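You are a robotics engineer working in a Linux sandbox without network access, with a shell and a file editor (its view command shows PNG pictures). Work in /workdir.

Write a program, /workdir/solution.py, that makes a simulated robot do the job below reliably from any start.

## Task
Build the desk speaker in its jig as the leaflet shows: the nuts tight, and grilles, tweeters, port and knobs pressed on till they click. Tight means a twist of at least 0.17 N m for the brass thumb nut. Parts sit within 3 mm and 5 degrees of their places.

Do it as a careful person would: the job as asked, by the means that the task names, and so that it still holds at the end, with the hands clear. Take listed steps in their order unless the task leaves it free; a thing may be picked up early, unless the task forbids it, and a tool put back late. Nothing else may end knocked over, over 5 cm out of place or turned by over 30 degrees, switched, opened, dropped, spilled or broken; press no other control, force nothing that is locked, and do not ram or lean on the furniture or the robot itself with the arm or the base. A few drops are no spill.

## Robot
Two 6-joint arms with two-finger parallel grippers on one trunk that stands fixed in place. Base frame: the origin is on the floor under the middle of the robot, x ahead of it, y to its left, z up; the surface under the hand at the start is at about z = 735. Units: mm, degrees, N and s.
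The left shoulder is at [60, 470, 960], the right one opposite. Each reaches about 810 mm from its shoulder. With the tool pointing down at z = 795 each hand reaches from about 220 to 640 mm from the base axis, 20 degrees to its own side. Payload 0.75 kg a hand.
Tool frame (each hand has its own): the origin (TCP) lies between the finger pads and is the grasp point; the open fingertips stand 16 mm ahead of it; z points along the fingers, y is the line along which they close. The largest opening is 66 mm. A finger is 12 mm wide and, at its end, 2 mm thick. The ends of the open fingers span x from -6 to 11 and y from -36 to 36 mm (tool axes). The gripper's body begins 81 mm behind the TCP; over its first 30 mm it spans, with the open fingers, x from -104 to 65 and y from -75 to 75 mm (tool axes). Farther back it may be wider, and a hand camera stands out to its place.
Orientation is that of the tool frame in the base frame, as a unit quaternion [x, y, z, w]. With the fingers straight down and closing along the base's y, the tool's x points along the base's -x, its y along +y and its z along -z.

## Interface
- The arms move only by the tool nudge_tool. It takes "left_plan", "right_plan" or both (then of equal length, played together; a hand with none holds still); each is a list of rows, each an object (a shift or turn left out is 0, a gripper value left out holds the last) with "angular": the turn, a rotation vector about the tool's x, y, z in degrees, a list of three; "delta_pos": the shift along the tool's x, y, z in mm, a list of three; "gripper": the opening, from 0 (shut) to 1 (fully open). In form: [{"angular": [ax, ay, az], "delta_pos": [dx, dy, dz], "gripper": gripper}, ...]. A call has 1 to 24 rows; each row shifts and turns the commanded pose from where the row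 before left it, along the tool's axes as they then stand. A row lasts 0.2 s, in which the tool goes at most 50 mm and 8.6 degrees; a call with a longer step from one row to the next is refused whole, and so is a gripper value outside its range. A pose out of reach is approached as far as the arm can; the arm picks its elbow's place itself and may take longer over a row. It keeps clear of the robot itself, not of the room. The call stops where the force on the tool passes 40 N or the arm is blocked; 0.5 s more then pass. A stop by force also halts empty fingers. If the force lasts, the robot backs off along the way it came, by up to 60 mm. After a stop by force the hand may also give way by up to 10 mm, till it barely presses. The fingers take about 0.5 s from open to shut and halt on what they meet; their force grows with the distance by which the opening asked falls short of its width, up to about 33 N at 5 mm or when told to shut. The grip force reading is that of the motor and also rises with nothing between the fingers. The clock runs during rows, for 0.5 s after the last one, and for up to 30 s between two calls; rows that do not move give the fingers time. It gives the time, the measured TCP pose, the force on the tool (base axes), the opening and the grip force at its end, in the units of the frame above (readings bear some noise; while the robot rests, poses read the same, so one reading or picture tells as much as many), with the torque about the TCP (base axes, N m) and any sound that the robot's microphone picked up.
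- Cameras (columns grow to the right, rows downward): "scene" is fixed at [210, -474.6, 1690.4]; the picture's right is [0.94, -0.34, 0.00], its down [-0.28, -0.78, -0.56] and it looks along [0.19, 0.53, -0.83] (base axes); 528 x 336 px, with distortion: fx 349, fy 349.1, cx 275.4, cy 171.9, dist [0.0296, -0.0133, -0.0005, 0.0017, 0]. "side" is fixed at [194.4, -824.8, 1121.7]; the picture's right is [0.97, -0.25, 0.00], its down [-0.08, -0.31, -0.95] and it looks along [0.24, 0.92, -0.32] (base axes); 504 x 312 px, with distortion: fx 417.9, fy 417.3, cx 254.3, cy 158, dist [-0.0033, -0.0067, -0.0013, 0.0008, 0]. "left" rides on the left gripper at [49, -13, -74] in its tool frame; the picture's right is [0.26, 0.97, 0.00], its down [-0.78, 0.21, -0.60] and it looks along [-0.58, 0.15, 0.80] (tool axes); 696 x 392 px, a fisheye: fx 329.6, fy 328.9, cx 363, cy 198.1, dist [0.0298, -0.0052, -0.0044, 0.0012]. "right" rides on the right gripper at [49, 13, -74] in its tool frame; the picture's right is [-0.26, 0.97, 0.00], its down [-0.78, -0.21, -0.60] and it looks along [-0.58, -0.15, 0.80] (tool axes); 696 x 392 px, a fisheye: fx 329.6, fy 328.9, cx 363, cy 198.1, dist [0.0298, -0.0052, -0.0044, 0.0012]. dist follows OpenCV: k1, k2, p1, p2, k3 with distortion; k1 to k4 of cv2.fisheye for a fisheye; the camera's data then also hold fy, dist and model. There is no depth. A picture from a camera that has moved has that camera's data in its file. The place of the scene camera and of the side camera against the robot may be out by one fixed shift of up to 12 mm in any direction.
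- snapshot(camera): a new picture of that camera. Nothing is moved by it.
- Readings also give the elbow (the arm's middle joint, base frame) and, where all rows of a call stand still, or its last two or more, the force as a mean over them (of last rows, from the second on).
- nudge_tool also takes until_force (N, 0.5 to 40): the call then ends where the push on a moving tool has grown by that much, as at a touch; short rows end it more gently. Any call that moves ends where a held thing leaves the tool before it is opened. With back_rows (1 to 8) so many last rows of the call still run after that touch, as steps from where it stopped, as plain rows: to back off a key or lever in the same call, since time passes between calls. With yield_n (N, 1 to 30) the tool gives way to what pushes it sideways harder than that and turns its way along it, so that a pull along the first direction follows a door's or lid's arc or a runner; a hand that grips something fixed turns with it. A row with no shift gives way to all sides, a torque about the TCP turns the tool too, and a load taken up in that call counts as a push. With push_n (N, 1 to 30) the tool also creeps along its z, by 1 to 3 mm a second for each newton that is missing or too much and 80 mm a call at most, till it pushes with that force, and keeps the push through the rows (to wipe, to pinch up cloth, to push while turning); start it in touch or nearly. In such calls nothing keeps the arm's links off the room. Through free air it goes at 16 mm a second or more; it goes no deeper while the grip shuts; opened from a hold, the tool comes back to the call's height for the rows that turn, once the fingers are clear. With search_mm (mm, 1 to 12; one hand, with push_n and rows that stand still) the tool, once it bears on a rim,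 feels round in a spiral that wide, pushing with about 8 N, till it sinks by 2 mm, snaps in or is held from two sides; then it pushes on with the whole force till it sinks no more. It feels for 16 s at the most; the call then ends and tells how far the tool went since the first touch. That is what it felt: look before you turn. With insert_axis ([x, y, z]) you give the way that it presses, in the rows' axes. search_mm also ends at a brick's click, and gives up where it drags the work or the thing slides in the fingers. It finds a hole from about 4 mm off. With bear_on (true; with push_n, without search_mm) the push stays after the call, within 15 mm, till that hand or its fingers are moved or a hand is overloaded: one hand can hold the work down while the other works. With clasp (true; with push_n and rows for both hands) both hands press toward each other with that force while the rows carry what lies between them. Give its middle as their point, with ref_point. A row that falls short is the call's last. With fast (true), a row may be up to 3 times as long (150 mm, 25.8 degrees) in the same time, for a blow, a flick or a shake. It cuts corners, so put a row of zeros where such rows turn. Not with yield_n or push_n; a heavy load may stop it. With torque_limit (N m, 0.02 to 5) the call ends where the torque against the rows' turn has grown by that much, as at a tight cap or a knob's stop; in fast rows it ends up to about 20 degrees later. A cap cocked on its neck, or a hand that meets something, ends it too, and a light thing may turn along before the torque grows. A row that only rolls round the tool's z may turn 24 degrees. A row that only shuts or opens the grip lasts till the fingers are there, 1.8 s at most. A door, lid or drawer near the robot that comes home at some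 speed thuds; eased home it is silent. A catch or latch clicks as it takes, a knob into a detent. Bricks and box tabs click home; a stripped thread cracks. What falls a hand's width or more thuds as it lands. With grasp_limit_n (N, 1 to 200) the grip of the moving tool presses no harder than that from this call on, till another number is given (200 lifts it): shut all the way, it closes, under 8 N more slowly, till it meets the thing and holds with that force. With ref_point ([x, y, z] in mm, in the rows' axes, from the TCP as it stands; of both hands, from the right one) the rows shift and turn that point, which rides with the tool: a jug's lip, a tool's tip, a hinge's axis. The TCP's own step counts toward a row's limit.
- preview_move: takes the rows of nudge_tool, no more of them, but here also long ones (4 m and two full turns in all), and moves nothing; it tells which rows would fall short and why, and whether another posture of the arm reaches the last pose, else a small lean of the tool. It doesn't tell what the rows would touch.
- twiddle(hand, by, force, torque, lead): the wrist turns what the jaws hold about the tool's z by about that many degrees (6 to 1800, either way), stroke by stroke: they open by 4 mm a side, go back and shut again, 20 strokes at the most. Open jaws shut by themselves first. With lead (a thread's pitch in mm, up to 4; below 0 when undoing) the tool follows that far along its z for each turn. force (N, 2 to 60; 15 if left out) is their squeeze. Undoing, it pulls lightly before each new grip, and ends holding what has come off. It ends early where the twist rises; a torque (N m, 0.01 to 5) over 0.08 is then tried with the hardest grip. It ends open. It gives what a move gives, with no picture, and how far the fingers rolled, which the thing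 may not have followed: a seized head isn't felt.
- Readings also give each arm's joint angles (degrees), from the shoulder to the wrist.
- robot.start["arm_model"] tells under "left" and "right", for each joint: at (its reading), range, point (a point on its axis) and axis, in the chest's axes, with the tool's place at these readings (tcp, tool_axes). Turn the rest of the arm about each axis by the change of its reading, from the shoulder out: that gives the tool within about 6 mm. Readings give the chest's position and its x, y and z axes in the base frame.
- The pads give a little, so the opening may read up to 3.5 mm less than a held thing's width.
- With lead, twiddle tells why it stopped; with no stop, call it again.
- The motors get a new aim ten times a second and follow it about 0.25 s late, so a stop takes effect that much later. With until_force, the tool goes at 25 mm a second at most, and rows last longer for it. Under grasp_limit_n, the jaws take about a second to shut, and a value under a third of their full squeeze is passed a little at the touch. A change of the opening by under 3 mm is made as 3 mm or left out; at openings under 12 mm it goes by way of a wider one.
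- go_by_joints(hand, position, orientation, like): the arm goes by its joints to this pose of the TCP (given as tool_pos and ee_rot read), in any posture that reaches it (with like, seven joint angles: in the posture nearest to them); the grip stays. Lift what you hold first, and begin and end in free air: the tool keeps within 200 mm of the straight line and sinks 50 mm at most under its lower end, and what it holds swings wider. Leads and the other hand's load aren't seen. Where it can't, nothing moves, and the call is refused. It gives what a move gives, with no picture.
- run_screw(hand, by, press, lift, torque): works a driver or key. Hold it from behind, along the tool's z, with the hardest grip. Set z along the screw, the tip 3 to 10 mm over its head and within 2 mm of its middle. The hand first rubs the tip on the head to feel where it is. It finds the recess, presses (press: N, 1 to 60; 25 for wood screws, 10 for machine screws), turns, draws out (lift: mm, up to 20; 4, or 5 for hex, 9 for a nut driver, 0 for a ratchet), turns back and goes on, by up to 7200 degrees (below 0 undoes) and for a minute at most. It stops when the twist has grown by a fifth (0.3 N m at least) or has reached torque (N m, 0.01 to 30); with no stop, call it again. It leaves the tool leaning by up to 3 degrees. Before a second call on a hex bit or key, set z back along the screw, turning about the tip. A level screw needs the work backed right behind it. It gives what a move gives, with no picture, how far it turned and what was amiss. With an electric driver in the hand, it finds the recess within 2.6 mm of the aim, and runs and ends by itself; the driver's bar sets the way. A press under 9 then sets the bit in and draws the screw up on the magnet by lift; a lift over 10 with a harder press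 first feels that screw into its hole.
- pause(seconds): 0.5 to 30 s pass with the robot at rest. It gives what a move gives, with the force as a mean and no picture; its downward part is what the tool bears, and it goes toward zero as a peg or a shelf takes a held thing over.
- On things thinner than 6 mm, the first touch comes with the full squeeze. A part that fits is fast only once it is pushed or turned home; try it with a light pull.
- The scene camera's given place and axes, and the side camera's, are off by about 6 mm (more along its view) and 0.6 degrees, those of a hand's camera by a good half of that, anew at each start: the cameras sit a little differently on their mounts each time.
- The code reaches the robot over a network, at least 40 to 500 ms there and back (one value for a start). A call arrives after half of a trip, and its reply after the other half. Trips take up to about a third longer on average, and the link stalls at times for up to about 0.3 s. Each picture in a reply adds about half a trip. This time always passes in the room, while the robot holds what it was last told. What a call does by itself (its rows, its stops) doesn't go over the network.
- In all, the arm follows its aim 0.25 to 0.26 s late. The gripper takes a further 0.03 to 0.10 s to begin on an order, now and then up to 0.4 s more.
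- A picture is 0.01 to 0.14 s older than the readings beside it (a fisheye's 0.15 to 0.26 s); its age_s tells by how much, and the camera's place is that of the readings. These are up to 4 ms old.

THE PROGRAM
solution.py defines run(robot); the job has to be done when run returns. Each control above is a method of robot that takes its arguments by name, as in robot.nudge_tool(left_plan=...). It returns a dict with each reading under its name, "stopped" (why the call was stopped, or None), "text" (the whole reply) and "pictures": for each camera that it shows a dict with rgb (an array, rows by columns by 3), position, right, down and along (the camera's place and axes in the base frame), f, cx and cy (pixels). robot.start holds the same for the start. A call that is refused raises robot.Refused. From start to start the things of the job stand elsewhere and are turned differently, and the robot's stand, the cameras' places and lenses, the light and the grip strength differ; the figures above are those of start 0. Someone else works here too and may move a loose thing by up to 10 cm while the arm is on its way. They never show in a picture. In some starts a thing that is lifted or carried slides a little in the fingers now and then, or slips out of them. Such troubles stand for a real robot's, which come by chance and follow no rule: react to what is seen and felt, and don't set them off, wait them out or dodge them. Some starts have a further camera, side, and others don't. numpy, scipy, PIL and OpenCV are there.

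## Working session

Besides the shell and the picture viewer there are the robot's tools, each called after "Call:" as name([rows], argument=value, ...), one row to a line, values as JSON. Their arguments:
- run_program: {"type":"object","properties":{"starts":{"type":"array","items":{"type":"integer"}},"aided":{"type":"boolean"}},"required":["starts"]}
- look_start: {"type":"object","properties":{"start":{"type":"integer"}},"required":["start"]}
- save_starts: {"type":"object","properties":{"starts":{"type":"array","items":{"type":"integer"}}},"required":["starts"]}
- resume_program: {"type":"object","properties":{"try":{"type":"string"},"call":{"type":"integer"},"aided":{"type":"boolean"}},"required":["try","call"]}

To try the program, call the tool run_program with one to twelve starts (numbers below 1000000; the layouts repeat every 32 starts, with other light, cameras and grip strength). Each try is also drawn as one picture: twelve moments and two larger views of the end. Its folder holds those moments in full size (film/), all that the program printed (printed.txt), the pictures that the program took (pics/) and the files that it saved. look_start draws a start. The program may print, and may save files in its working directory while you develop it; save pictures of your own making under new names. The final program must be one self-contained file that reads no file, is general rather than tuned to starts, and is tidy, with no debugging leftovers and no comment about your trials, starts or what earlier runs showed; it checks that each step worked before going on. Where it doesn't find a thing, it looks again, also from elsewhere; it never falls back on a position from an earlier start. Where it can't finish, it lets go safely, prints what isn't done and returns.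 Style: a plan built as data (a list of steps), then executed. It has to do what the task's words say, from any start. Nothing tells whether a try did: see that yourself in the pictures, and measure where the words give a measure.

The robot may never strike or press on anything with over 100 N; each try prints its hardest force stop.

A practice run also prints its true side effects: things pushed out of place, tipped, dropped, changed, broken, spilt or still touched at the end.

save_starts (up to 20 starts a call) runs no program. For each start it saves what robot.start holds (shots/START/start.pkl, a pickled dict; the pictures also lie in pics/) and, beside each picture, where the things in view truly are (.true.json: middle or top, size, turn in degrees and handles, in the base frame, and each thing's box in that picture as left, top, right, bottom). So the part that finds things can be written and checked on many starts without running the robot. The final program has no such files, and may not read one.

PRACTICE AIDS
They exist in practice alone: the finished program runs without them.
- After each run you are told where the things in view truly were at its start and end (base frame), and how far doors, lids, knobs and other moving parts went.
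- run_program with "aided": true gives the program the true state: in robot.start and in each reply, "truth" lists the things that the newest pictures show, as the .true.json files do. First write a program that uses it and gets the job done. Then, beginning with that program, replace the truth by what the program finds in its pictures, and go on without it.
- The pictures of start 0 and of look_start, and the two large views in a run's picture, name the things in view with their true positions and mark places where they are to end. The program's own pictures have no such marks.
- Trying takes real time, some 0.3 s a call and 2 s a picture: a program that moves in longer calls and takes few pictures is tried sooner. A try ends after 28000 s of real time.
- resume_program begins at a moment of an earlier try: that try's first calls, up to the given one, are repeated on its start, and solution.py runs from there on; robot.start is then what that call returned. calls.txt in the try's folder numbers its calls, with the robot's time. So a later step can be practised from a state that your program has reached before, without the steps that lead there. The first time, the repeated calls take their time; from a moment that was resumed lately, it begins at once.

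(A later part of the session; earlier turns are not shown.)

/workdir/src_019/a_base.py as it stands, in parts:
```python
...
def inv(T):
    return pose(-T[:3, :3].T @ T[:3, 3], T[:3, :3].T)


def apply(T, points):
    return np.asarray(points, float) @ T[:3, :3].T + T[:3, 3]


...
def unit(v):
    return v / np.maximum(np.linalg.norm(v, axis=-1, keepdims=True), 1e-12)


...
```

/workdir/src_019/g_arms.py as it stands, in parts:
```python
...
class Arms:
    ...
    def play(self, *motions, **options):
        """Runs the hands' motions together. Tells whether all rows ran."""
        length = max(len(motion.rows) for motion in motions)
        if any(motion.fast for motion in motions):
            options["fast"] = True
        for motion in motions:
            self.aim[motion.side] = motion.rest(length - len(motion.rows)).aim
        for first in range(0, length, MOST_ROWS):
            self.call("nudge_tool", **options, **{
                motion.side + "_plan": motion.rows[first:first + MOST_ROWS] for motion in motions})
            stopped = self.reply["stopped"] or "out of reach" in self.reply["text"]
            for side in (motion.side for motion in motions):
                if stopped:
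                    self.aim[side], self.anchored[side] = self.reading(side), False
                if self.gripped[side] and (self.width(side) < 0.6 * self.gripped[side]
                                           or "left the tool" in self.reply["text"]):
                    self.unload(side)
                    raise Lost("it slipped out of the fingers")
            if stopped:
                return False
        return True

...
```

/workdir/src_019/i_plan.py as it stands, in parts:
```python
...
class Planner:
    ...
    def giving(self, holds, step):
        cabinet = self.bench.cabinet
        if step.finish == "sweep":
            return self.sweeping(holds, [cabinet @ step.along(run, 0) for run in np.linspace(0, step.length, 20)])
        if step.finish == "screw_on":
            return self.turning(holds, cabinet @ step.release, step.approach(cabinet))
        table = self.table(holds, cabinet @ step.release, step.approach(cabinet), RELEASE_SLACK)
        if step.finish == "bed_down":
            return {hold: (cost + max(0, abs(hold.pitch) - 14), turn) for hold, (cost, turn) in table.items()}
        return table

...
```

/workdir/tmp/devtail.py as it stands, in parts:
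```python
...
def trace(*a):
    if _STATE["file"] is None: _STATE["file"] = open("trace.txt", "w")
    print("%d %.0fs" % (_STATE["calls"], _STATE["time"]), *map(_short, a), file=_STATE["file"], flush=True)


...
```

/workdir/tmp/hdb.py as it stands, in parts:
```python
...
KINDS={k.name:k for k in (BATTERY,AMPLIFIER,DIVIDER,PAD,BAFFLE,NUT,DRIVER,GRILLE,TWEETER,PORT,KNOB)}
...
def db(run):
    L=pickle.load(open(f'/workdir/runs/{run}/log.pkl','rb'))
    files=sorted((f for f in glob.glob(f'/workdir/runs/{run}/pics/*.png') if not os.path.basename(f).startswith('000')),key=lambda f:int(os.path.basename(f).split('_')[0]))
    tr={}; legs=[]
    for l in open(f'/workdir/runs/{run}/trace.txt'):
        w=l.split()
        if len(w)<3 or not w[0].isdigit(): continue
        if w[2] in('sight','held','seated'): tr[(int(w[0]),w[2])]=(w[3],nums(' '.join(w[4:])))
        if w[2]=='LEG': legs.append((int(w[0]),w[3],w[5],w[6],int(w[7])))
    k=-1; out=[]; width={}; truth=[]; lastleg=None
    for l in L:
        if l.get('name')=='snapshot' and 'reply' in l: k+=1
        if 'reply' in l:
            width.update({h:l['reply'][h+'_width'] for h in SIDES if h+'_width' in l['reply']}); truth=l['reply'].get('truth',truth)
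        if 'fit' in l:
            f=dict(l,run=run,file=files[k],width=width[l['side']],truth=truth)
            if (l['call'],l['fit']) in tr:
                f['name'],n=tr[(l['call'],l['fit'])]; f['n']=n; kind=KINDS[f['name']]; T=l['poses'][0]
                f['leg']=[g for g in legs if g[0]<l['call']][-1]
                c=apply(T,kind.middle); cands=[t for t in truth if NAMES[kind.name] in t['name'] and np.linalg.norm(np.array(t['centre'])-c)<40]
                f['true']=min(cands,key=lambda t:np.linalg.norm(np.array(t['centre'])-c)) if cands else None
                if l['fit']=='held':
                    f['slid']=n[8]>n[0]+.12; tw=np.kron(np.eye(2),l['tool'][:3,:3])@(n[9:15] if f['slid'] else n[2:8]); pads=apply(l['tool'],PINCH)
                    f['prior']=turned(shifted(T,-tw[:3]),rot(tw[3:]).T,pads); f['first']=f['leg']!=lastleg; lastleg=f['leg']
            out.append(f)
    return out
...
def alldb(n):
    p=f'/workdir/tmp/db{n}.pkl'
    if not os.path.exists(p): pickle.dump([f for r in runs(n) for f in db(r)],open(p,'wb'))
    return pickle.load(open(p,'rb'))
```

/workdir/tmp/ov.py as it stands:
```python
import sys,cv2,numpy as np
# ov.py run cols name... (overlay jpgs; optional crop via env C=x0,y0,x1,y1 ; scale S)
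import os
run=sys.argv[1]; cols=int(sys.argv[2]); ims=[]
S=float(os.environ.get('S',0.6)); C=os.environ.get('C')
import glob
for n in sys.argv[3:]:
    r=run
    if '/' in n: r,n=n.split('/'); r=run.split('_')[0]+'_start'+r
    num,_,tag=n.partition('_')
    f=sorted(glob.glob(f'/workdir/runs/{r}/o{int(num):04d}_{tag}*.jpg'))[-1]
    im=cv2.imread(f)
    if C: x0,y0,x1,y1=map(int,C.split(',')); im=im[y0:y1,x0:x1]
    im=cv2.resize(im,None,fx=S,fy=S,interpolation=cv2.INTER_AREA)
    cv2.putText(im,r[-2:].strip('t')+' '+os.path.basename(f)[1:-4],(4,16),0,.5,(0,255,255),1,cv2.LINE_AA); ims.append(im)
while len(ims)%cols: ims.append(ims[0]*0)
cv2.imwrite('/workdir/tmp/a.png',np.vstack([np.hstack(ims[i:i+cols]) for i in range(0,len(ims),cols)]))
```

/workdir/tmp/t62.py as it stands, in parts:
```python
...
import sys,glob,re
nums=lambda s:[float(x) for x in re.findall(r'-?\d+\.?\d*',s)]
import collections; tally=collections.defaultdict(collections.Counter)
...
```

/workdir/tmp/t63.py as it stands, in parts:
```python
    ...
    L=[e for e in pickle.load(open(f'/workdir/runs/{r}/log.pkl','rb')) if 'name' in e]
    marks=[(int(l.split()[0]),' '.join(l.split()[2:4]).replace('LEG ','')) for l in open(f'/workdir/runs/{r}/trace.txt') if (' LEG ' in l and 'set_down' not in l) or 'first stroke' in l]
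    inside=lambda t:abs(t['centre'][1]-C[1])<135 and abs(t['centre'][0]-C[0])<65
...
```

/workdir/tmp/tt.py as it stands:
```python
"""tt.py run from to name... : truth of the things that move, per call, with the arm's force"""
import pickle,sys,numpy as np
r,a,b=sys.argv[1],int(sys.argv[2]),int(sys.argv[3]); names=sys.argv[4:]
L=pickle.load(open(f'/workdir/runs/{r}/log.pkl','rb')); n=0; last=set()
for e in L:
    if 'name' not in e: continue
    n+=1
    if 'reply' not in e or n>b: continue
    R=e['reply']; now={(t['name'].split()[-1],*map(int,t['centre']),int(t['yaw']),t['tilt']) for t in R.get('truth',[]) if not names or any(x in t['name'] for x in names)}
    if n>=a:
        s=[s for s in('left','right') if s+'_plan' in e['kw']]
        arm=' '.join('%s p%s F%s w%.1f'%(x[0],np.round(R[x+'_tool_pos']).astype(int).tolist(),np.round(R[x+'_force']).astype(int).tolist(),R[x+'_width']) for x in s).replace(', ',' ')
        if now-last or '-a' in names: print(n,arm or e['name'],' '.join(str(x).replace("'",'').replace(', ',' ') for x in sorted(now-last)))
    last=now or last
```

View /workdir/tmp/a.png

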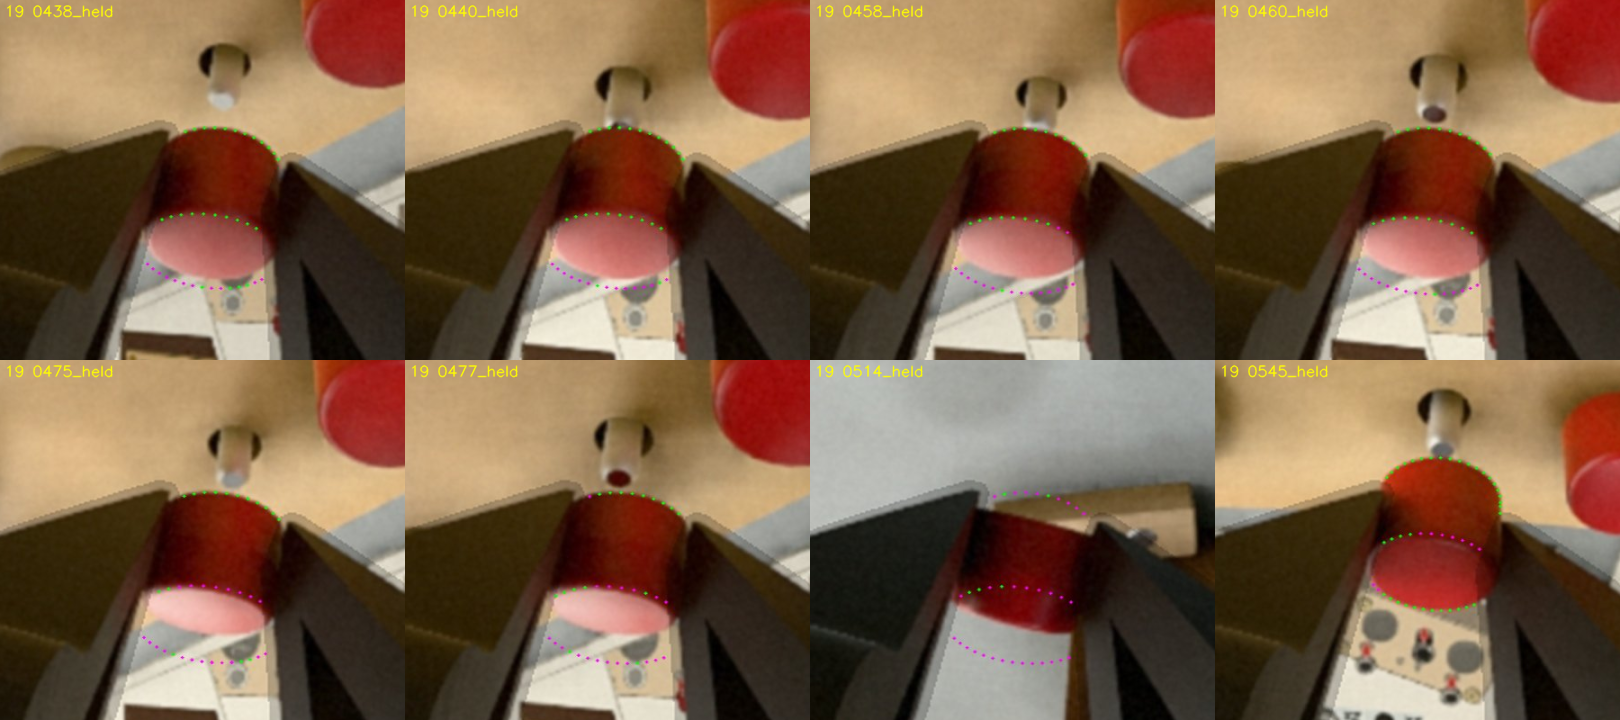

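```bash
cd /workdir/tmp; cat > t70.py <<'E'
"""t70.py run_start...: nuts, compact"""
import sys,re
def nums(s): return [float(x) for x in re.findall(r'-?\d+\.?\d*',s)]
for r in sys.argv[1:]:
    cur='';on=False;t0=0
    for l in open(f'/workdir/runs/{r}/trace.txt'):
        m=re.match(r'(\d+) (\d+)s (\S+)(.*)',l)
        if not m: continue
        c,t,w,s=m.groups(); n=nums(s)
        if w=='LEG':
            if on: print(cur,'[%ds]'%(int(t)-t0))
            on='screw_on' in s; t0=int(t); x=s.split(); cur='%s %s %s p%s s%s:'%(r[4:].replace('start',''),c,x[3][0],x[4],x[5]); k=0; tl=[]; ns=0
        if not on: continue
        if w!='tighten' and tl: cur+=' T%d(%s)'%(tl[-1][0],' '.join('%.0f'%(100*x[1]) for x in tl if x[1]>.05)); tl=[]
        if w=='stroke': ns+=1; cur+='.' if n[1]<.13 else '(%.2f)'%n[1]
        elif w=='tighten': tl.append(n)
        elif w=='dropped': cur+=' d%.1f'%n[2]
        elif w=='scrub': cur+='s'
        elif w=='seated': cur+=' <%.1f>'%n[5]
        elif w in('LOST','TROUBLE','FAILED'): cur+=' '+w+s
        elif w=='SAID': cur+=' |%s|'%s.replace('nudge_tool','').replace('None','')[1:40].strip()
    if on: print(cur+(' T%d(%s)'%(tl[-1][0],' '.join('%.0f'%(100*x[1]) for x in tl if x[1]>.05)) if tl else ''))
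E
python t70.py 019_start{2,13,16,20,28}
```

```text
2 85 l p0 s240: d4.4ss. <1.8>. <0.3>. <-0.2>. <-0.2>. <0.1>. <0.3>. <-0.0>. <-0.1>. <-0.2> T50(6 6) |stopped in row 12 (left hand): the hel|. <0.5> T24(12 8) |stopped in row 7 (left hand): the held|. <0.2> [185s]
2 171 l p16 s150: d6.1ss. <1.9>... <0.8>... <0.2>... <-0.4>... <0.4>... <-0.1> [173s]
2 235 r p16 s120: d9.6ssss. <2.1>... <0.5>... <-0.0>... <-0.1>... <-0.0>... <0.0>... <-0.1> [200s]
2 320 r p32 s75: d5.0ssssssssss d2.2ssssssssss d0.4ssssssssss
13 120 l p0 s240: d5.1ss. <1.2>. <-0.1>. <0.2>. <-0.2>. <0.5>. <-0.3>. <0.6>. <-0.6>. <0.2> T50(6). <0.0> [155s]
13 190 l p0 s225: d7.0ss. <1.0>.. <-0.1>.. <-0.1>.. <-0.1>. T50(). <0.1> T50() |stopped in row 12 (left hand): the hel|. <0.8> T42(20 19 14) <0.0> T38(10 15 30 26) [193s]
13 285 r p28 s90: d8.5sss. <2.0>..... <0.5>..... <0.2>..... <-0.2>..... <-0.2>... [220s]
13 368 r p40 s60: d4.4ss(0.17) <2.4>.....
16 46 l p24 s180: d6.0ss. <1.6>.. <0.3>.. <0.1>.. <-0.0>.. <-0.4>.. <-0.4> T50(). [177s]
16 129 l p24 s90: d8.9ss. <1.9>..... <0.4>..... <-0.1>..... <-0.1>..... <-0.5> T50(). T50(). T50(). [253s]
16 231 r p0 s225: d4.8ss. <1.1>.. <0.1>.. <-0.1>.. <-0.4>. T50(). <-0.1> T50(). [157s]
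16 299 r p0 s240: d5.7ss. <0.9>. <0.7>. <-0.1>. <-0.0>. <-0.1>. <0.1>. <0.1>. <-0.2>. <-0.2> T50() |stopped in row 13 (right hand): the he|. <0.1>
20 92 l p0 s225: d8.3ss. <-0.2>.. <0.2>.. <0.2>.. <0.5>. T50(). <-0.2> T50(). [164s]
20 159 l p8 s240: d5.3ss. <1.4>. <0.0>. <0.3>. <-0.2>. <0.2>. <-0.6>. <-0.1>. <-0.4> T50(). <0.5> T50()(0.21) <0.1> [175s]
20 230 r p0 s225: d3.7ss. <0.6>.. <0.4>.. <0.0>.. <-0.8>. T50(). <-0.2> T50() |stopped in row 12 (right hand): the he|. <0.2> T38(19 27 21) <0.0> [208s]
20 318 r p28 s90: d6.9ss. <1.2>..... <0.2>.....
28 122 l p0 s225: d4.3ss. <0.6>.. <-0.1>.. <-0.0>.. <-0.1>. T50(). <-0.5> T50(). [157s]
28 192 l p16 s120: d7.0sssssssss. <0.1>... <-0.6>... <-0.6>... <-0.2> T50(). T50(). T50(). <0.6> T50(). T50(). T50(8). <-0.7> T50(). T50(). T50(). <-0.6> [270s]
28 338 r p0 s240: d4.1ss. <1.7>. <0.1>. <-0.0>. <-0.5>. <0.8>. <-0.5>. <-0.3>. <0.2>. <-0.2> T50(). <0.3> [148s]
28 402 r p24 s75: |stopped in row 4 (right hand): the hel| LOST nut it slipped out of the fingers [31s]
28 419 r p24 s75:
```

```bash
cd /workdir/tmp; sed -i "s/            if on: print(cur,'\[%ds\]'%(int(t)-t0))/            if on: print(cur+(' T%d(%s)'%(tl[-1][0],' '.join('%.0f'%(100*x[1]) for x in tl if x[1]>.05)) if tl else ''),'[%ds]'%(int(t)-t0))/" t70.py; python t70.py 019_start{2,13,16,20,28} | sed -E 's/:.*(.{70})$/: \1/'; grep -E "^3[2-9][0-9] " ../runs/019_start2/trace.txt | grep -E "held|line up|settle|dropped|down|shut|TROUBLE|host|feed" | cut -c1-130;  python tt.py 019_start2 328 360 nut | cut -c1-100
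```

```text
2 85 l p0 s240: in row 7 (left hand): the held|. <0.2> T40(18 17 9 13 24 30 33) [185s]
2 171 l p16 s150: 9>... <0.8>... <0.2>... <-0.4>... <0.4>... <-0.1> T18(17 27 35) [173s]
2 235 r p16 s120:  <-0.1>... <-0.0>... <0.0>... <-0.1> T80(7 13 20 16 9 28 33 32) [200s]
2 320 r p32 s75: d5.0ssssssssss d2.2ssssssssss d0.4ssssssssss
13 120 l p0 s240: 0.3>. <0.6>. <-0.6>. <0.2> T50(6). <0.0> T50(26 26 20 20 20 39) [155s]
13 190 l p0 s225: 0.8> T42(20 19 14) <0.0> T38(10 15 30 26) T46(10 6 29 30 25 30) [193s]
13 285 r p28 s90:  <0.5>..... <0.2>..... <-0.2>..... <-0.2>... T42(9 29 32 19 27) [220s]
13 368 r p40 s60: d4.4ss(0.17) <2.4>.....
16 46 l p24 s180: 0.3>.. <0.1>.. <-0.0>.. <-0.4>.. <-0.4> T50(). T32(14 24 33 35) [177s]
16 129 l p24 s90: ... <-0.1>..... <-0.5> T50(). T50(). T50(). T36(19 20 25 32 38) [253s]
16 231 r p0 s225: . <1.1>.. <0.1>.. <-0.1>.. <-0.4>. T50(). <-0.1> T50(). T10(47) [157s]
16 299 r p0 s240: . <-0.2>. <-0.2> T50() |stopped in row 13 (right hand): the he|. <0.1>
20 92 l p0 s225: >.. <0.2>.. <0.2>.. <0.5>. T50(). <-0.2> T50(). T38(8 29 35 34) [164s]
20 159 l p8 s240: -0.6>. <-0.1>. <-0.4> T50(). <0.5> T50()(0.21) <0.1> T14(30 38) [175s]
20 230 r p0 s225: d): the he|. <0.2> T38(19 27 21) <0.0> T50(9 29 32 24 23 25 23) [208s]
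20 318 r p28 s90: d6.9ss. <1.2>..... <0.2>.....
28 122 l p0 s225: .. <-0.1>.. <-0.0>.. <-0.1>. T50(). <-0.5> T50(). T28(13 27 42) [157s]
28 192 l p16 s120:  T50(). T50(8). <-0.7> T50(). T50(). T50(). <-0.6> T34(7 30 38) [270s]
28 338 r p0 s240: 0.5>. <0.8>. <-0.5>. <-0.3>. <0.2>. <-0.2> T50(). <0.3> T10(44) [148s]
28 402 r p24 s75:  4 (right hand): the hel| LOST nut it slipped out of the fingers [31s]
28 419 r p24 s75:
326 765s down [0.09 -0.37 0.02]
327 767s shut 23.00 4.80 [0.38 -1.37 -0.15]
331 774s held nut 0.88 53 [-2.73 -0.19 2.36 -0.00 0.05 0.00] 0.85 [-3.14 -0.29 3.11 -0.00 0.04 0.00]
331 774s host 0.81 188 [-0.04 -2.69 -0.80 0.02 0.22 -0.02]
331 774s line up [-0.81 -5.94 -15.4 -0.05 0.31 -0.16]
333 776s held nut 0.89 55 [-0.40 -0.12 0.72 -0.01 0.04 0.00] 0.89 [-0.52 -0.16 0.92 -0.01 0.04 0.01]
333 776s host 0.72 155 [-0.20 -3.00 -0.90 -0.01 0.22 -0.05]
333 776s line up [-0.08 -1.14 0.51 -0.09 0.11 -0.20]
334 778s settle [-0.55 -0.05 -1.03 -0.11 -0.07 0.14]
335 780s feed 5.27 [0.06 -0.36 6.99 -0.08 -0.15 0.18]
336 782s feed 3.00 [0.49 -0.74 5.01 0.18 0.18 -0.09]
336 782s dropped [0.49 -0.74 5.01 0.18 0.18 -0.09] 23.00
349 810s held nut 0.30 0 [0.00 -0.00 0.00 0.00 0.00 0.00] 0.23 [-4.15 -1.59 -0.54 0.00 0.00 0.00]
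349 810s host 0.69 162 [0.21 -1.66 -1.78 0.58 0.09 -0.02]
349 810s line up [5.71 8.12 -5.60 2.82 -0.56 -0.97]
351 813s held nut 0.30 0 [0.00 -0.00 -0.00 0.00 0.00 0.00] 0.23 [-4.21 0.15 11.4 -0.00 0.01 -0.00]
351 813s host 0.69 148 [0.29 -1.70 -1.68 0.58 0.13 -0.04]
351 813s line up [2.07 1.46 6.57 0.60 -0.67 -0.19]
353 815s held nut 0.30 0 [0.00 0.00 -0.00 0.00 0.00 0.00] 0.26 [-3.56 -1.41 -1.53 0.00 0.00 0.00]
353 815s host 0.67 144 [0.10 -1.52 -1.69 0.58 0.11 -0.03]
353 815s line up [1.65 0.76 2.85 0.23 -0.40 -0.40]
355 817s held nut 0.30 0 [-0.00 -0.00 0.00 0.00 0.00 0.00] 0.25 [-4.06 0.70 -0.54 -0.00 -0.00 -0.00]
355 817s host 0.68 144 [-0.03 -1.59 -1.66 0.55 0.06 -0.10]
355 817s line up [0.14 1.32 2.01 0.38 -0.32 0.07]
356 820s settle [0.13 -0.40 0.85 -0.06 -0.03 0.18]
357 821s feed 7.15 [-0.75 0.47 5.64 -0.11 -0.09 0.07]
358 823s feed 3.00 [-0.71 0.47 2.20 -0.26 0.07 0.26]
358 823s dropped [-0.71 0.47 2.20 -0.26 0.07 0.26] 23.00
371 852s held nut 0.30 0 [-0.00 0.00 0.00 0.00 0.00 0.00] 0.27 [-3.23 -0.98 -4.08 0.00 0.00 0.00]
371 852s host 0.67 155 [0.31 -1.43 -0.72 0.61 -0.01 -0.07]
371 852s line up [5.22 5.39 -4.52 1.82 -0.38 -0.52]
373 854s held nut 0.30 0 [0.00 0.00 0.00 0.00 0.00 0.00] 0.25 [-3.45 -1.09 -3.72 0.00 -0.00 0.00]
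373 854s host 0.66 140 [-0.03 -1.62 -1.90 0.48 0.15 -0.06]
373 854s line up [0.56 0.61 0.45 0.22 -0.07 -0.06]
374 856s settle [-1.02 -0.06 -2.11 -0.07 0.17 0.15]
375 858s settle [-0.15 -0.50 -2.43 -0.16 0.05 -0.04]
376 860s feed 3.87 [0.30 -1.29 3.04 -0.36 -0.15 -0.08]
377 861s feed 3.00 [-0.00 -0.85 0.37 -0.23 0.05 -0.10]
377 861s dropped [-0.00 -0.85 0.37 -0.23 0.05 -0.10] 22.80
393 896s held nut 0.30 0 [-0.00 -0.00 0.00 0.00 0.00 0.00] 0.31 [-3.29 -0.96 -0.44 -0.00 0.00 0.00]
394 898s feed 29.67 [-0.26 -0.67 29.0 -0.01 -0.18 0.14]
395 900s feed 24.54 [-0.20 -0.40 24.7 -0.05 -0.07 0.12]
328 r p[402 -275 781] F[5 2 -5] w23.0 (nut 398 -266 766 8 2)
329 r p[402 -274 860] F[0 1 -5] w23.0 (nut 398 -267 845 8 2)
330 r p[581 -46 865] F[-12 -8 -1] w23.0 (nut 580 -38 849 -37 2)
332 r p[580 -52 850] F[16 11 -3] w23.0 (nut 580 -44 834 -37 2)
334 r p[579 -53 846] F[4 3 -2] w23.0 (nut 579 -45 830 -37 2)
335 r p[580 -54 843] F[-9 -5 6] w23.0 (nut 580 -46 828 -37 3)
336 r p[580 -54 841] F[-8 -5 5] w23.0 (nut 580 -46 828 -37 11)
337 r p[580 -55 839] F[7 4 0] w23.0 (nut 579 -47 827 -36 19)
338 r p[583 -56 837] F[-13 -10 4] w23.0 (nut 582 -48 827 -34 29)
339 r p[576 -59 833] F[15 9 -1] w23.0 (nut 575 -52 823 -34 31)
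340 r p[581 -53 836] F[-12 -8 1] w23.0 (nut 480 -41 820 -171 0) (nut 579 200 820 -125 0) (nut 580 -4
341 r p[574 -58 833] F[15 11 -3] w23.0 (nut 573 -51 827 -33 37)
342 r p[582 -55 834] F[-7 -4 0] w23.0 (nut 581 -48 828 -33 38)
343 r p[574 -58 833] F[16 9 -2] w23.0 (nut 573 -52 827 -33 37)
344 r p[579 -52 834] F[-12 -8 0] w23.0 (nut 579 -45 828 -33 38)
345 r p[572 -56 833] F[15 10 -2] w23.0 (nut 571 -50 827 -33 37)
346 r p[579 -51 834] F[-12 -7 0] w23.0 (nut 578 -45 828 -33 38)
347 r p[575 -59 833] F[15 10 -1] w23.0 (nut 574 -52 827 -32 38)
348 r p[575 -59 856] F[1 1 -5] w23.0 (nut 574 -53 850 -32 37)
350 r p[578 -53 843] F[-6 -4 1] w23.0 (nut 578 -47 837 -33 39)
352 r p[578 -53 847] F[0 1 -5] w23.0 (nut 578 -46 841 -32 40)
354 r p[580 -53 848] F[13 9 -2] w23.0 (nut 579 -47 842 -33 40)
356 r p[580 -52 847] F[8 5 -3] w23.0 (nut 579 -46 841 -32 40)
357 r p[579 -51 841] F[0 -1 1] w23.0 (nut 578 -45 835 -33 40)
358 r p[579 -51 837] F[-8 -6 1] w23.0 (nut 579 -45 832 -32 40)
359 r p[579 -55 834] F[12 8 -2] w23.0 (nut 578 -49 828 -32 39)
360 r p[582 -54 833] F[-12 -8 2] w23.0 (nut 581 -47 827 -33 40)
```

```bash
cd /workdir/tmp; cat t52.py | head -40; C=450,100,1000,500 S=0.9 python ov.py 019_start2 4 331_held 333_held 349_held 333_host 13/379_held 13/296_held 20/328_held 2/245_held 2>&1 | tail -1; for s in 2 13 20; do ls ../runs/019_start$s/o0*held* | xargs -n1 basename | tr '\n' ' '; echo; done
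```

```text
import pickle,numpy as np,sys,glob,os
from scipy.spatial.transform import Rotation as Ro
np.set_printoptions(suppress=True,precision=1,linewidth=200,sign=' ')
for d in sorted(glob.glob(f'/workdir/runs/{sys.argv[1]}_start*')):
    s=int(d.split('start')[1])
    if s in (32,36) and 0: continue
    L=[e for e in pickle.load(open(d+'/log.pkl','rb')) if 'name' in e]
    def true(n):
        r=L[n-1].get('reply',{}); r=r if side+'_tool_pos' in r else L[n-2].get('reply',{}); T=r.get('truth',[]); B=[t for t in T if 'baffle' in t['name']]
        N=[t for t in T if 'nut' in t['name'] and t['centre'][2]>812]
        if not B or not N or side+'_tool_pos' not in r: return None
        N.sort(key=lambda t:np.linalg.norm(np.subtract(t['centre'][:2],r[side+'_tool_pos'][:2])))
        o=np.array(N[0]['centre'][:2])-B[0]['centre'][:2]; return np.r_[o-np.sign(o)*(50,120),N[0]['centre'][2]-820]
    rec=None
    for l in open(d+'/trace.txt'):
        w=l.replace('[',' ').replace(']',' ').split()
        if len(w)<4: continue
        n=int(w[0])
        if w[2]=='LEG': side=w[6]; pitch=w[7]; rec={'scr':[]} if w[3]=='nut' and w[5]=='screw_on' else None
        if rec is None: continue
        if w[2]=='line':
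            t=true(n); R=Ro.from_quat(L[n-2]['reply'][side+'_ee_rot']).as_matrix()
            if t is None: rec=None; continue
            b=np.array([-float(w[4]),-float(w[5]),14.3-float(w[6])]); rec['e']=t-b; x=R[:2,0]/np.linalg.norm(R[:2,0]); y=R[:2,1]/np.linalg.norm(R[:2,1]); rec['ax']=np.array([x,y])
        if w[2]=='settle': 
            t=true(n)
            if t is None: rec=None; continue
            rec['s']=t-np.array([float(w[3]),float(w[4]),float(w[5])+10.8])
        if w[2]=='scrub': rec['scr'].append('%.1f%s'%(float(w[5]),'*' if true(n) is not None and true(n)[2]<7.5 and np.abs(true(n)[:2]).max()<2.5 else ''))
        if w[2]=='first' and 'e' in rec and np.abs(rec['e']).max()<9:
            print(s,n,side[0],'%2s'%pitch,'seen err',rec['e'],'tool',rec['ax']@rec['e'][:2],'drift',rec['s']-rec['e'],' '.join(rec['scr']))
IndexError: list index out of range
o0031_held.jpg o0049_held.jpg o0073_held.jpg o0075_held.jpg o0097_held.jpg o0099_held.jpg o0183_held.jpg o0185_held.jpg o0249_held.jpg o0251_held.jpg o0331_held.jpg o0333_held.jpg o0349_held.jpg o0351_held.jpg o0353_held.jpg o0355_held.jpg o0371_held.jpg o0373_held.jpg o0393_held.jpg 
o0032_held.jpg o0043_held.jpg o0062_held.jpg o0081_held.jpg o0106_held.jpg o0108_held.jpg o0132_held.jpg o0134_held.jpg o0203_held.jpg o0205_held.jpg o0298_held.jpg o0300_held.jpg o0379_held.jpg o0381_held.jpg o0383_held.jpg 
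o0031_held.jpg o0051_held.jpg o0077_held.jpg o0079_held.jpg o0105_held.jpg o0107_held.jpg o0171_held.jpg o0173_held.jpg o0244_held.jpg o0246_held.jpg o0332_held.jpg o0334_held.jpg 
```

```bash
cd /workdir/tmp; C=500,150,950,500 S=1 python ov.py 019_start2 4 331_held 333_held 349_held 333_host 249_held 13/379_held 13/298_held 20/332_held
```

```text
(no output)
```

View /workdir/tmp/a.png

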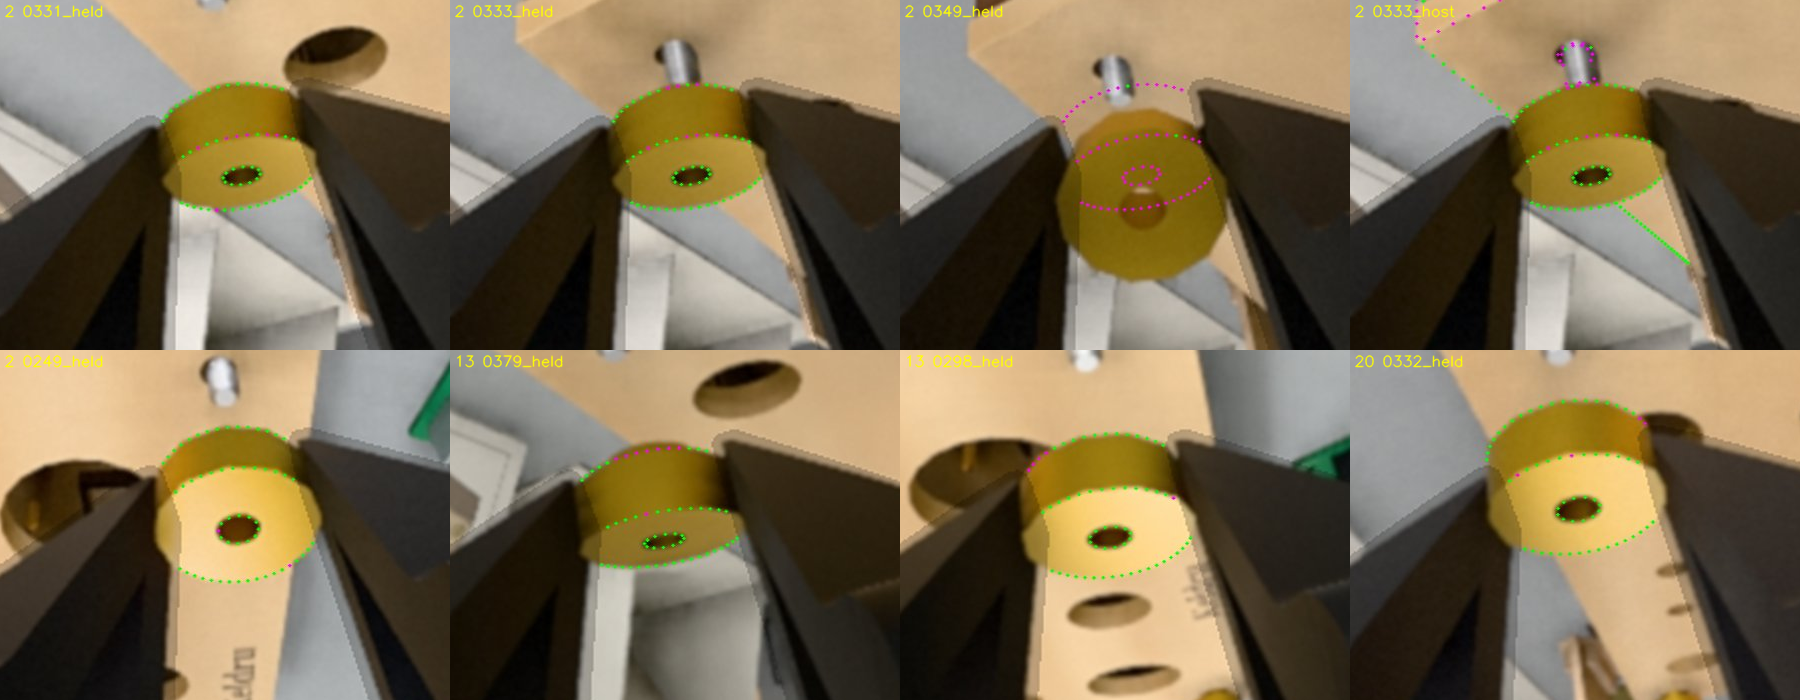

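```bash
cd /workdir/tmp; cat dev.py | head -30; cat > t71.py <<'E'
"""depth trust of held fits for round parts"""
from hdb import *
rows=[]
for n in sys.argv[1:]:
    F=alldb(n)
    for i,f in enumerate(F):
        if f['fit']!='held' or f.get('name') not in('nut','driver','grille','tweeter') or not f['first'] or not f['true'] or f['leg'][2] in('set_down','tip_down'): continue
        if i+1>=len(F) or F[i+1]['fit']!='host' or F[i+1]['call']!=f['call']: continue
        B=[t for t in f['truth'] if 'baffle' in t['name']]
        if not B or f['true']['tilt']>5: continue
        # use the closest host fit of this approach, carried by the truth
        kind=KINDS[f['name']]; js=[j for j in range(i,min(i+6,len(F)-1),2) if F[j]['fit']=='held' and F[j]['call']-f['call']<=4 and F[j+1]['fit']=='host' and F[j]['true']]
        g=F[js[-1]]; host=F[js[-1]+1]['poses'][0]; B=[t for t in g['truth'] if 'baffle' in t['name']]
        if not B: continue
        true=np.array(g['true']['centre'],float)-B[0]['centre']+(0,0,74.2)
        true=apply(host,true) if 0 else host[:3,3]+host[:3,:3]@true
        tool=g['tool']; P=apply(inv(f['tool'])@f['prior'],kind.middle); Q=apply(inv(f['tool'])@f['poses'][0],kind.middle); Tt=apply(inv(tool),true)
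        eye=apply(inv(f['tool']),f['cam'][:3,3]); ray=unit(P-eye); up=unit(np.cross(ray,(0,1,0))); 
        rows.append((f['run'],f['call'],kind.name,f['leg'][4],f['slid'],(Q-P)@ray,(Tt-P)@ray,(Q-P)@up,(Tt-P)@up,(Q-P)[1],(Tt-P)[1]))
pickle.dump(rows,open('r71.pkl','wb'))
for k in('nut','driver','grille','tweeter'):
  for lo,hi in((-40,10),(10,26),(26,50)):
    A=np.array([r[5:] for r in rows if r[2]==k and lo<r[3]<=hi and not r[4]])
    if len(A)<3: continue
    print('%8s p<=%d n=%2d  ray: fit %.1f±%.1f true %.1f±%.1f resid %.1f±%.1f slope %.2f | up fit %.1f±%.1f resid %.1f±%.1f | y resid %.1f±%.1f'%(k,hi,len(A),A[:,0].mean(),A[:,0].std(),A[:,1].mean(),A[:,1].std(),(A[:,1]-A[:,0]).mean(),(A[:,1]-A[:,0]).std(),np.polyfit(A[:,0],A[:,1],1)[0],A[:,2].mean(),A[:,2].std(),(A[:,3]-A[:,2]).mean(),(A[:,3]-A[:,2]).std(),(A[:,5]-A[:,4]).mean(),(A[:,5]-A[:,4]).std()))
for r in rows:
    if r[4]: print(r[:4],np.round(r[5:],1))
E
ls db*.pkl; python t71.py 016 017 018 019
```

```text
import sys,glob,pickle,json,time
for f in sorted(glob.glob('/workdir/src/[a-z]_*.py')): exec(compile(open(f).read(),f,'exec'))
np.set_printoptions(suppress=True,precision=2,linewidth=200)
def loadpic(f):
    p=json.load(open(f.replace('.png','.json')))
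    p={k:(np.array(v) if isinstance(v,list) else v) for k,v in p.items()}
    p['rgb']=cv2.imread(f)[...,::-1].copy(); return p
def campose(p): return pose(p['position'],Rotation.from_matrix(np.array([p['right'],p['down'],p['along']]).T).as_matrix())
def overlay(view,things,s=2,box=None,others=(),gamma=.8,rgb=None):
    im=view.image if rgb is None else rgb
    im=(255*(np.clip(im,0,255)/255.)**gamma*np.where(view.free,1,.8)[...,None]).astype(np.uint8)[...,::-1]
    x0,y0,x1,y1=box or (0,0,*view.size)
    z=cv2.warpAffine(im,np.array([[s,0,-x0*s],[0,s,-y0*s]],float),(int((x1-x0)*s),int((y1-y0)*s)),flags=cv2.INTER_CUBIC)
    for i,(sh,T) in enumerate(things):
        rows,st=sh.seen(view,T,[t for j,t in enumerate(things) if j!=i]+list(others),most=5000)
        if not len(rows): continue
        px,n=view.normals(apply(T,rows[:,:3]),rows[:,3:6]@T[:3,:3].T); off,m=view.edge_offsets(px,n,st,2)
        for p,o,k in zip(px,off,m): cv2.circle(z,tuple(np.rint((p-[x0,y0])*s*16).astype(int)),14,(0,255,0) if abs(o)<1 and k>.02 else (255,0,255),-1,cv2.LINE_AA,4)
    return z
def tile(ims,cols,out='/workdir/tmp/a.png'):
    ims=list(ims)
    while len(ims)%cols: ims.append(np.zeros_like(ims[0]))
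    cv2.imwrite(out,np.vstack([np.hstack(ims[i:i+cols]) for i in range(0,len(ims),cols)]))
def trace(*a): print(*[np.round(x,2) if isinstance(x,(float,np.ndarray)) else x for x in a])
NAMES={'amplifier':'control amplifier','battery':'battery pack','divider':'ply divider','pad':'damping pad','baffle':'front baffle','nut':'brass thumb nut','driver':'full range driver','grille':'driver grille','tweeter':'small tweeter'}
def trace_fit(*a): pass
db016.pkl
db017.pkl
db018.pklTraceback (most recent call last):
  File "/workdir/tmp/t71.py", line 5, in <module>
    F=alldb(n)
  File "/workdir/tmp/hdb.py", line 47, in alldb
    if not os.path.exists(p): pickle.dump([f for r in runs(n) for f in db(r)],open(p,'wb'))
                                                                       ~~^^^
  File "/workdir/tmp/hdb.py", line 25, in db
    f['leg']=[g for g in legs if g[0]<l['call']][-1]
             ~~~~~~~~~~~~~~~~~~~~~~~~~~~~~~~~~~~^^^^
IndexError: list index out of range
```

```bash
cd /workdir/tmp; python - <<'E'
s=open('hdb.py').read()
s=s.replace("f['leg']=[g for g in legs if g[0]<l['call']][-1]","f['leg']=([(0,'','set_down','',0)]+[g for g in legs if g[0]<l['call']])[-1]")
s=s.replace("if w[2] in('sight','held','seated'): tr","if w[2] in('sight','held','seated') and w[3]!='toppled': tr")
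open('hdb.py','w').write(s)
E
rm -f db019.pkl; python t71.py 016 017 018 019
```

```text
     nut p<=10 n=100  ray: fit -0.3±1.1 true -1.6±16.1 resid -1.3±16.2 slope -1.53 | up fit 0.2±0.9 resid -6.3±24.5 | y resid 0.2±27.6
     nut p<=26 n=31  ray: fit -0.6±0.7 true -13.1±23.4 resid -12.5±23.4 slope -1.67 | up fit -0.2±0.7 resid -6.7±30.5 | y resid 3.8±45.2
     nut p<=50 n=39  ray: fit -0.0±0.9 true -13.4±28.5 resid -13.4±28.1 slope 15.40 | up fit 0.1±1.2 resid -10.8±20.2 | y resid 6.4±37.6
  driver p<=10 n=27  ray: fit -0.1±1.0 true 2.7±21.5 resid 2.8±21.3 slope 3.02 | up fit 0.1±0.7 resid 4.5±29.6 | y resid -18.1±42.6
  driver p<=26 n=33  ray: fit -0.6±0.7 true -6.2±20.7 resid -5.7±20.8 slope -3.25 | up fit 0.1±0.8 resid -10.0±27.9 | y resid -9.4±42.3
  driver p<=50 n= 5  ray: fit -0.9±1.0 true -3.2±20.9 resid -2.3±21.1 slope -3.74 | up fit 0.0±0.9 resid -3.2±15.3 | y resid -6.1±6.3
  grille p<=10 n=53  ray: fit -0.4±0.8 true 2.2±16.0 resid 2.6±16.0 slope 0.23 | up fit 0.2±0.5 resid 1.5±40.1 | y resid -5.2±38.1
  grille p<=26 n=29  ray: fit -0.1±1.0 true -12.9±31.2 resid -12.8±31.3 slope -2.57 | up fit 0.2±0.7 resid -21.7±60.5 | y resid -0.8±35.3
  grille p<=50 n= 5  ray: fit 0.0±1.4 true -3.0±10.4 resid -3.0±10.1 slope 2.34 | up fit 0.3±1.1 resid -5.6±9.8 | y resid -4.8±14.6
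 tweeter p<=10 n=13  ray: fit -1.8±0.8 true 2.1±6.0 resid 3.9±5.7 slope 3.59 | up fit -0.4±0.6 resid 0.7±7.8 | y resid 4.5±13.4
 tweeter p<=26 n=14  ray: fit -0.3±0.7 true 16.9±65.4 resid 17.2±65.6 slope -17.34 | up fit -0.1±0.6 resid 11.0±56.6 | y resid 5.1±16.5
 tweeter p<=50 n= 7  ray: fit -0.4±0.5 true -1.5±4.2 resid -1.1±4.1 slope 1.04 | up fit -0.6±1.0 resid -2.0±3.1 | y resid 0.9±14.7
('016_start6', 674, 'nut', 0) [-0.8 -0.1 -0.4 -0.6  0.3  0.3]
('016_start6', 897, 'driver', 8) [ 1.9  0.1  0.6  1.  -0.9  0.4]
('016_start6', 926, 'driver', 16) [ 5.  -1.   5.8 -2.2 -0.5 -1. ]
('016_start8', 427, 'nut', 0) [-2.6  3.   0.1 -1.6  0.4  1.4]
('016_start8', 619, 'driver', 0) [ 3.   0.4  3.   1.1  0.2 -1. ]
('016_start8', 648, 'driver', 0) [ 0.9 -3.9  0.4 -1.6 -0.5 -0.4]
('016_start11', 621, 'driver', 16) [ 3.  -0.7 -2.1 -1.6 -0.4 -0.9]
('016_start13', 861, 'driver', 0) [ 3.2 -0.9 -0.1 -0.9  0.6 -0.3]
('016_start14', 533, 'nut', 0) [-0.5  2.4  0.3  8.7 -0.3 -8.5]
('016_start14', 847, 'nut', 0) [-1.4 -5.   0.2  0.   0.3 28.4]
('016_start14', 935, 'nut', 0) [ -2.1 -10.3  -0.  -25.3   0.3 -23.1]
('016_start14', 1508, 'driver', 0) [  2.6  -2.    1.4 -45.2   0.4  -2.7]
('016_start14', 1580, 'driver', 0) [  2.7 -11.2   2.  -17.7   0.3 -24.9]
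('016_start15', 822, 'nut', 0) [ -2.4  19.9   0.7 -10.6  -0.5  -2.7]
('016_start15', 878, 'nut', 0) [ -3.4  15.7  -0.7 -12.   -0.6  -4.7]
('016_start15', 898, 'nut', 0) [-2.8 20.   0.7 -7.  -0.7 -9.5]
('016_start15', 917, 'nut', 0) [-2.6 20.   0.5 -6.5 -0.7 -5.4]
('016_start15', 953, 'nut', 0) [-3.5 22.   0.2 -1.5 -0.5  1.9]
('016_start15', 971, 'nut', 0) [-3.3 26.1  0.4 -0.8 -0.3 12.6]
('016_start15', 1462, 'driver', 0) [  0.8 -38.8   1.1 -98.5   0.5 -65.1]
('016_start15', 1504, 'driver', 0) [   4.6  -37.3    1.2 -116.3   -0.6   27.1]
('016_start15', 1547, 'driver', 0) [  7.7  -4.3   0.6 -57.8   1.   90.4]
('016_start20', 546, 'driver', 0) [ 6.8 -0.2  0.7 -0.2 -0.4 -0.5]
('016_start20', 570, 'driver', 16) [ 8.   4.9 -4.4 -5.9 -0.5  0.3]
('016_start22', 366, 'nut', 0) [-1.9 -0.9  0.1  0.1  0.2 -0.5]
('016_start22', 399, 'nut', 0) [-1.4 -4.   0.2  0.4  0.2 -1.1]
('016_start22', 702, 'driver', 0) [  4.1  -4.6   2.6 -19.1   1.4  19.3]
('016_start22', 724, 'driver', 0) [ 2.5 -0.   0.1 -2.6  0.4 19.9]
('016_start22', 1325, 'grille', 16) [ 0.1 19.4  1.8  8.7  0.   0.6]
('016_start22', 1368, 'grille', 24) [ 0.1 18.   1.  16.3  0.1 -9.8]
('016_start28', 529, 'nut', 0) [-1.7 -0.2 -0.2 -0.4  0.1  0.9]
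('016_start28', 572, 'nut', 0) [ 0.3 -2.5  1.2  3.1  0.2 -1. ]
('016_start28', 898, 'driver', 0) [  3.   -0.1  -1.3 -24.4   0.1   5.7]
('016_start28', 941, 'driver', 0) [ 2.3 14.6 -0.1  0.5  0.5 23.3]
('016_start28', 985, 'driver', 0) [  6.6   1.6   0.  -16.4   1.1  21.5]
('016_start28', 1007, 'driver', 16) [ 3.5 -1.2 -1.4 -7.5 -0.2 25.3]
('016_start28', 1141, 'driver', -10) [ -5.2  11.   -2.8  15.5  -0.2 -22.9]
('016_start28', 1619, 'grille', 40) [ -0.1 -13.9  -2.9 -12.8   0.1 -23. ]
('016_start29', 640, 'driver', 0) [ 5.8 -0.2  1.6  0.4 -0.6  0.5]
('016_start29', 671, 'driver', 8) [ 4.1 -1.1 -1.5 -1.3 -0.5  0.5]
('016_start30', 425, 'nut', 0) [-2.4 -1.1  0.2 -0.3  0.2  0. ]
('016_start30', 716, 'driver', 16) [ 1.7 -0.2 -1.6 -1.3  0.7 -0.9]
('016_start30', 756, 'grille', 0) [-1.4 -0.4  1.6  1.1  0.1  0.2]
('018_start36', 884, 'driver', 0) [ -1.7 -14.6  -0.7 121.    1.8  93.4]
('018_start36', 972, 'driver', 8) [   5.2   24.1    1.5  112.2   -0.4 -108.6]
('018_start37', 757, 'grille', 8) [-1.3 -0.8  0.2 -0.3  0.2  0.4]
('018_start39', 609, 'nut', 0) [ 0.  -1.1  2.8  2.  -0.2  0.9]
('018_start39', 904, 'grille', 16) [-0.4 -0.   2.   1.6  0.1 -0.1]
('018_start45', 290, 'nut', 0) [-2.  -2.9  2.8  2.5  0.2  1.2]
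('018_start51', 877, 'grille', 20) [-2.5 -2.1  0.3  1.3 -0.1 -0.3]
('019_start19', 250, 'grille', 24) [-1.2 -0.5  2.4  2.8  0.1 -0.1]
```

```bash
cd /workdir/tmp; cat > t72.py <<'E'
import pickle,numpy as np
rows=pickle.load(open('r71.pkl','rb'))
for k in('nut','driver','grille','tweeter'):
  for lo,hi in((-40,10),(10,26),(26,50)):
    A=np.array([r[5:] for r in rows if r[2]==k and lo<r[3]<=hi and not r[4]]); A=A[(np.abs(A[:,1])<7)&(np.abs(A[:,3]-A[:,2])<4)&(np.abs(A[:,5])<4)]
    if len(A)<3: continue
    print('%8s p<=%d n=%2d  ray: fit %.1f±%.1f true %.1f±%.1f resid %.1f±%.1f slope %.2f | up fit %.1f±%.1f resid %.1f±%.1f | y resid %.1f±%.1f'%(k,hi,len(A),A[:,0].mean(),A[:,0].std(),A[:,1].mean(),A[:,1].std(),(A[:,1]-A[:,0]).mean(),(A[:,1]-A[:,0]).std(),np.polyfit(A[:,0],A[:,1],1)[0],A[:,2].mean(),A[:,2].std(),(A[:,3]-A[:,2]).mean(),(A[:,3]-A[:,2]).std(),(A[:,5]-A[:,4]).mean(),(A[:,5]-A[:,4]).std()))
for r in rows:
    if r[2]=='nut' and r[3]>=24 and r[0]>'017' and abs(r[6])<9: print(r[:5],np.round(r[5:],1))
E
python t72.py
```

```text
     nut p<=10 n=72  ray: fit -0.5±1.0 true -1.2±1.4 resid -0.7±1.0 slope 1.05 | up fit 0.3±0.9 resid -0.1±0.7 | y resid 0.1±0.5
     nut p<=26 n=21  ray: fit -0.6±0.8 true -1.6±1.5 resid -1.0±1.7 slope 0.11 | up fit -0.2±0.7 resid 0.1±0.4 | y resid -0.1±0.6
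     nut p<=50 n=17  ray: fit 0.1±1.0 true -0.9±1.2 resid -1.0±0.7 slope 0.94 | up fit 0.7±1.4 resid -0.2±0.4 | y resid 0.2±0.5
  driver p<=10 n=12  ray: fit -0.2±0.6 true -1.0±1.5 resid -0.8±1.9 slope -1.54 | up fit 0.3±0.7 resid -0.8±0.6 | y resid -0.2±0.5
  driver p<=26 n=13  ray: fit -0.7±0.6 true -1.1±0.7 resid -0.4±0.5 slope 0.90 | up fit 0.0±0.8 resid -1.0±0.4 | y resid -0.2±0.4
  grille p<=10 n=21  ray: fit -0.5±0.8 true -0.2±0.7 resid 0.3±0.7 slope 0.51 | up fit 0.3±0.5 resid 0.5±0.3 | y resid -0.0±0.4
  grille p<=26 n=11  ray: fit -0.7±0.8 true -0.4±1.3 resid 0.3±0.6 slope 1.43 | up fit 0.1±0.8 resid 1.0±0.5 | y resid -0.4±0.4
 tweeter p<=10 n= 5  ray: fit -2.0±0.7 true -0.7±0.7 resid 1.3±0.8 slope 0.43 | up fit -0.1±0.6 resid -0.3±0.3 | y resid 0.1±0.4
 tweeter p<=26 n= 8  ray: fit -0.3±0.6 true 0.2±1.0 resid 0.5±0.7 slope 1.10 | up fit 0.1±0.6 resid -0.3±0.5 | y resid 0.2±0.6
 tweeter p<=50 n= 5  ray: fit -0.6±0.4 true -1.6±0.9 resid -1.0±0.6 slope 1.70 | up fit -0.8±1.0 resid -0.3±1.0 | y resid 0.2±0.3
('017_start21', 139, 'nut', 24, np.False_) [ 0.2 -1.5 -0.1 -0.7  0.1  0.3]
('018_start34', 655, 'nut', 32, np.False_) [ 0.6 -1.1 -0.1 -0.  -0.   0.3]
('018_start37', 423, 'nut', 24, np.False_) [ 1.2 -4.1  0.1  0.2  0.2 -0.1]
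('018_start37', 586, 'nut', 28, np.False_) [ 0.6 -0.7  1.6  0.7 -0.1  0.3]
('018_start39', 701, 'nut', 28, np.False_) [-0.1 -0.6  1.6  1.6 -0.1 -0.8]
('018_start41', 649, 'nut', 28, np.False_) [ 0.6 -1.2 -1.4 -2.1 -0.3 -0.2]
('018_start45', 447, 'nut', 28, np.False_) [ 0.9  1.8  1.2  1.2 -0.1  1. ]
('018_start48', 313, 'nut', 24, np.False_) [ 0.6 -0.2 -0.2  0.   0.   0.3]
('018_start48', 397, 'nut', 24, np.False_) [-0.4 -1.9 -0.5 -0.7  0.2  0.1]
('018_start51', 642, 'nut', 32, np.False_) [-0.6 -1.7  2.1  1.8 -0.2  0.1]
('019_start2', 331, 'nut', 32, np.False_) [ 3.3  1.8  1.4  1.7 -0.2  0.1]
('019_start13', 298, 'nut', 28, np.False_) [-0.9 -1.2  2.4  1.1 -0.1  0.5]
('019_start13', 379, 'nut', 40, np.False_) [ 0.7 -0.5  2.3  2.8 -0.2  0.2]
('019_start16', 58, 'nut', 24, np.False_) [-0.6 -0.3 -0.2 -0.6  0.1  0.1]
('019_start16', 141, 'nut', 24, np.False_) [-1.  -0.2 -0.5 -0.4 -0.  -0.2]
('019_start20', 332, 'nut', 28, np.False_) [-0.7 -1.1 -2.6 -2.6  0.   0.4]
```

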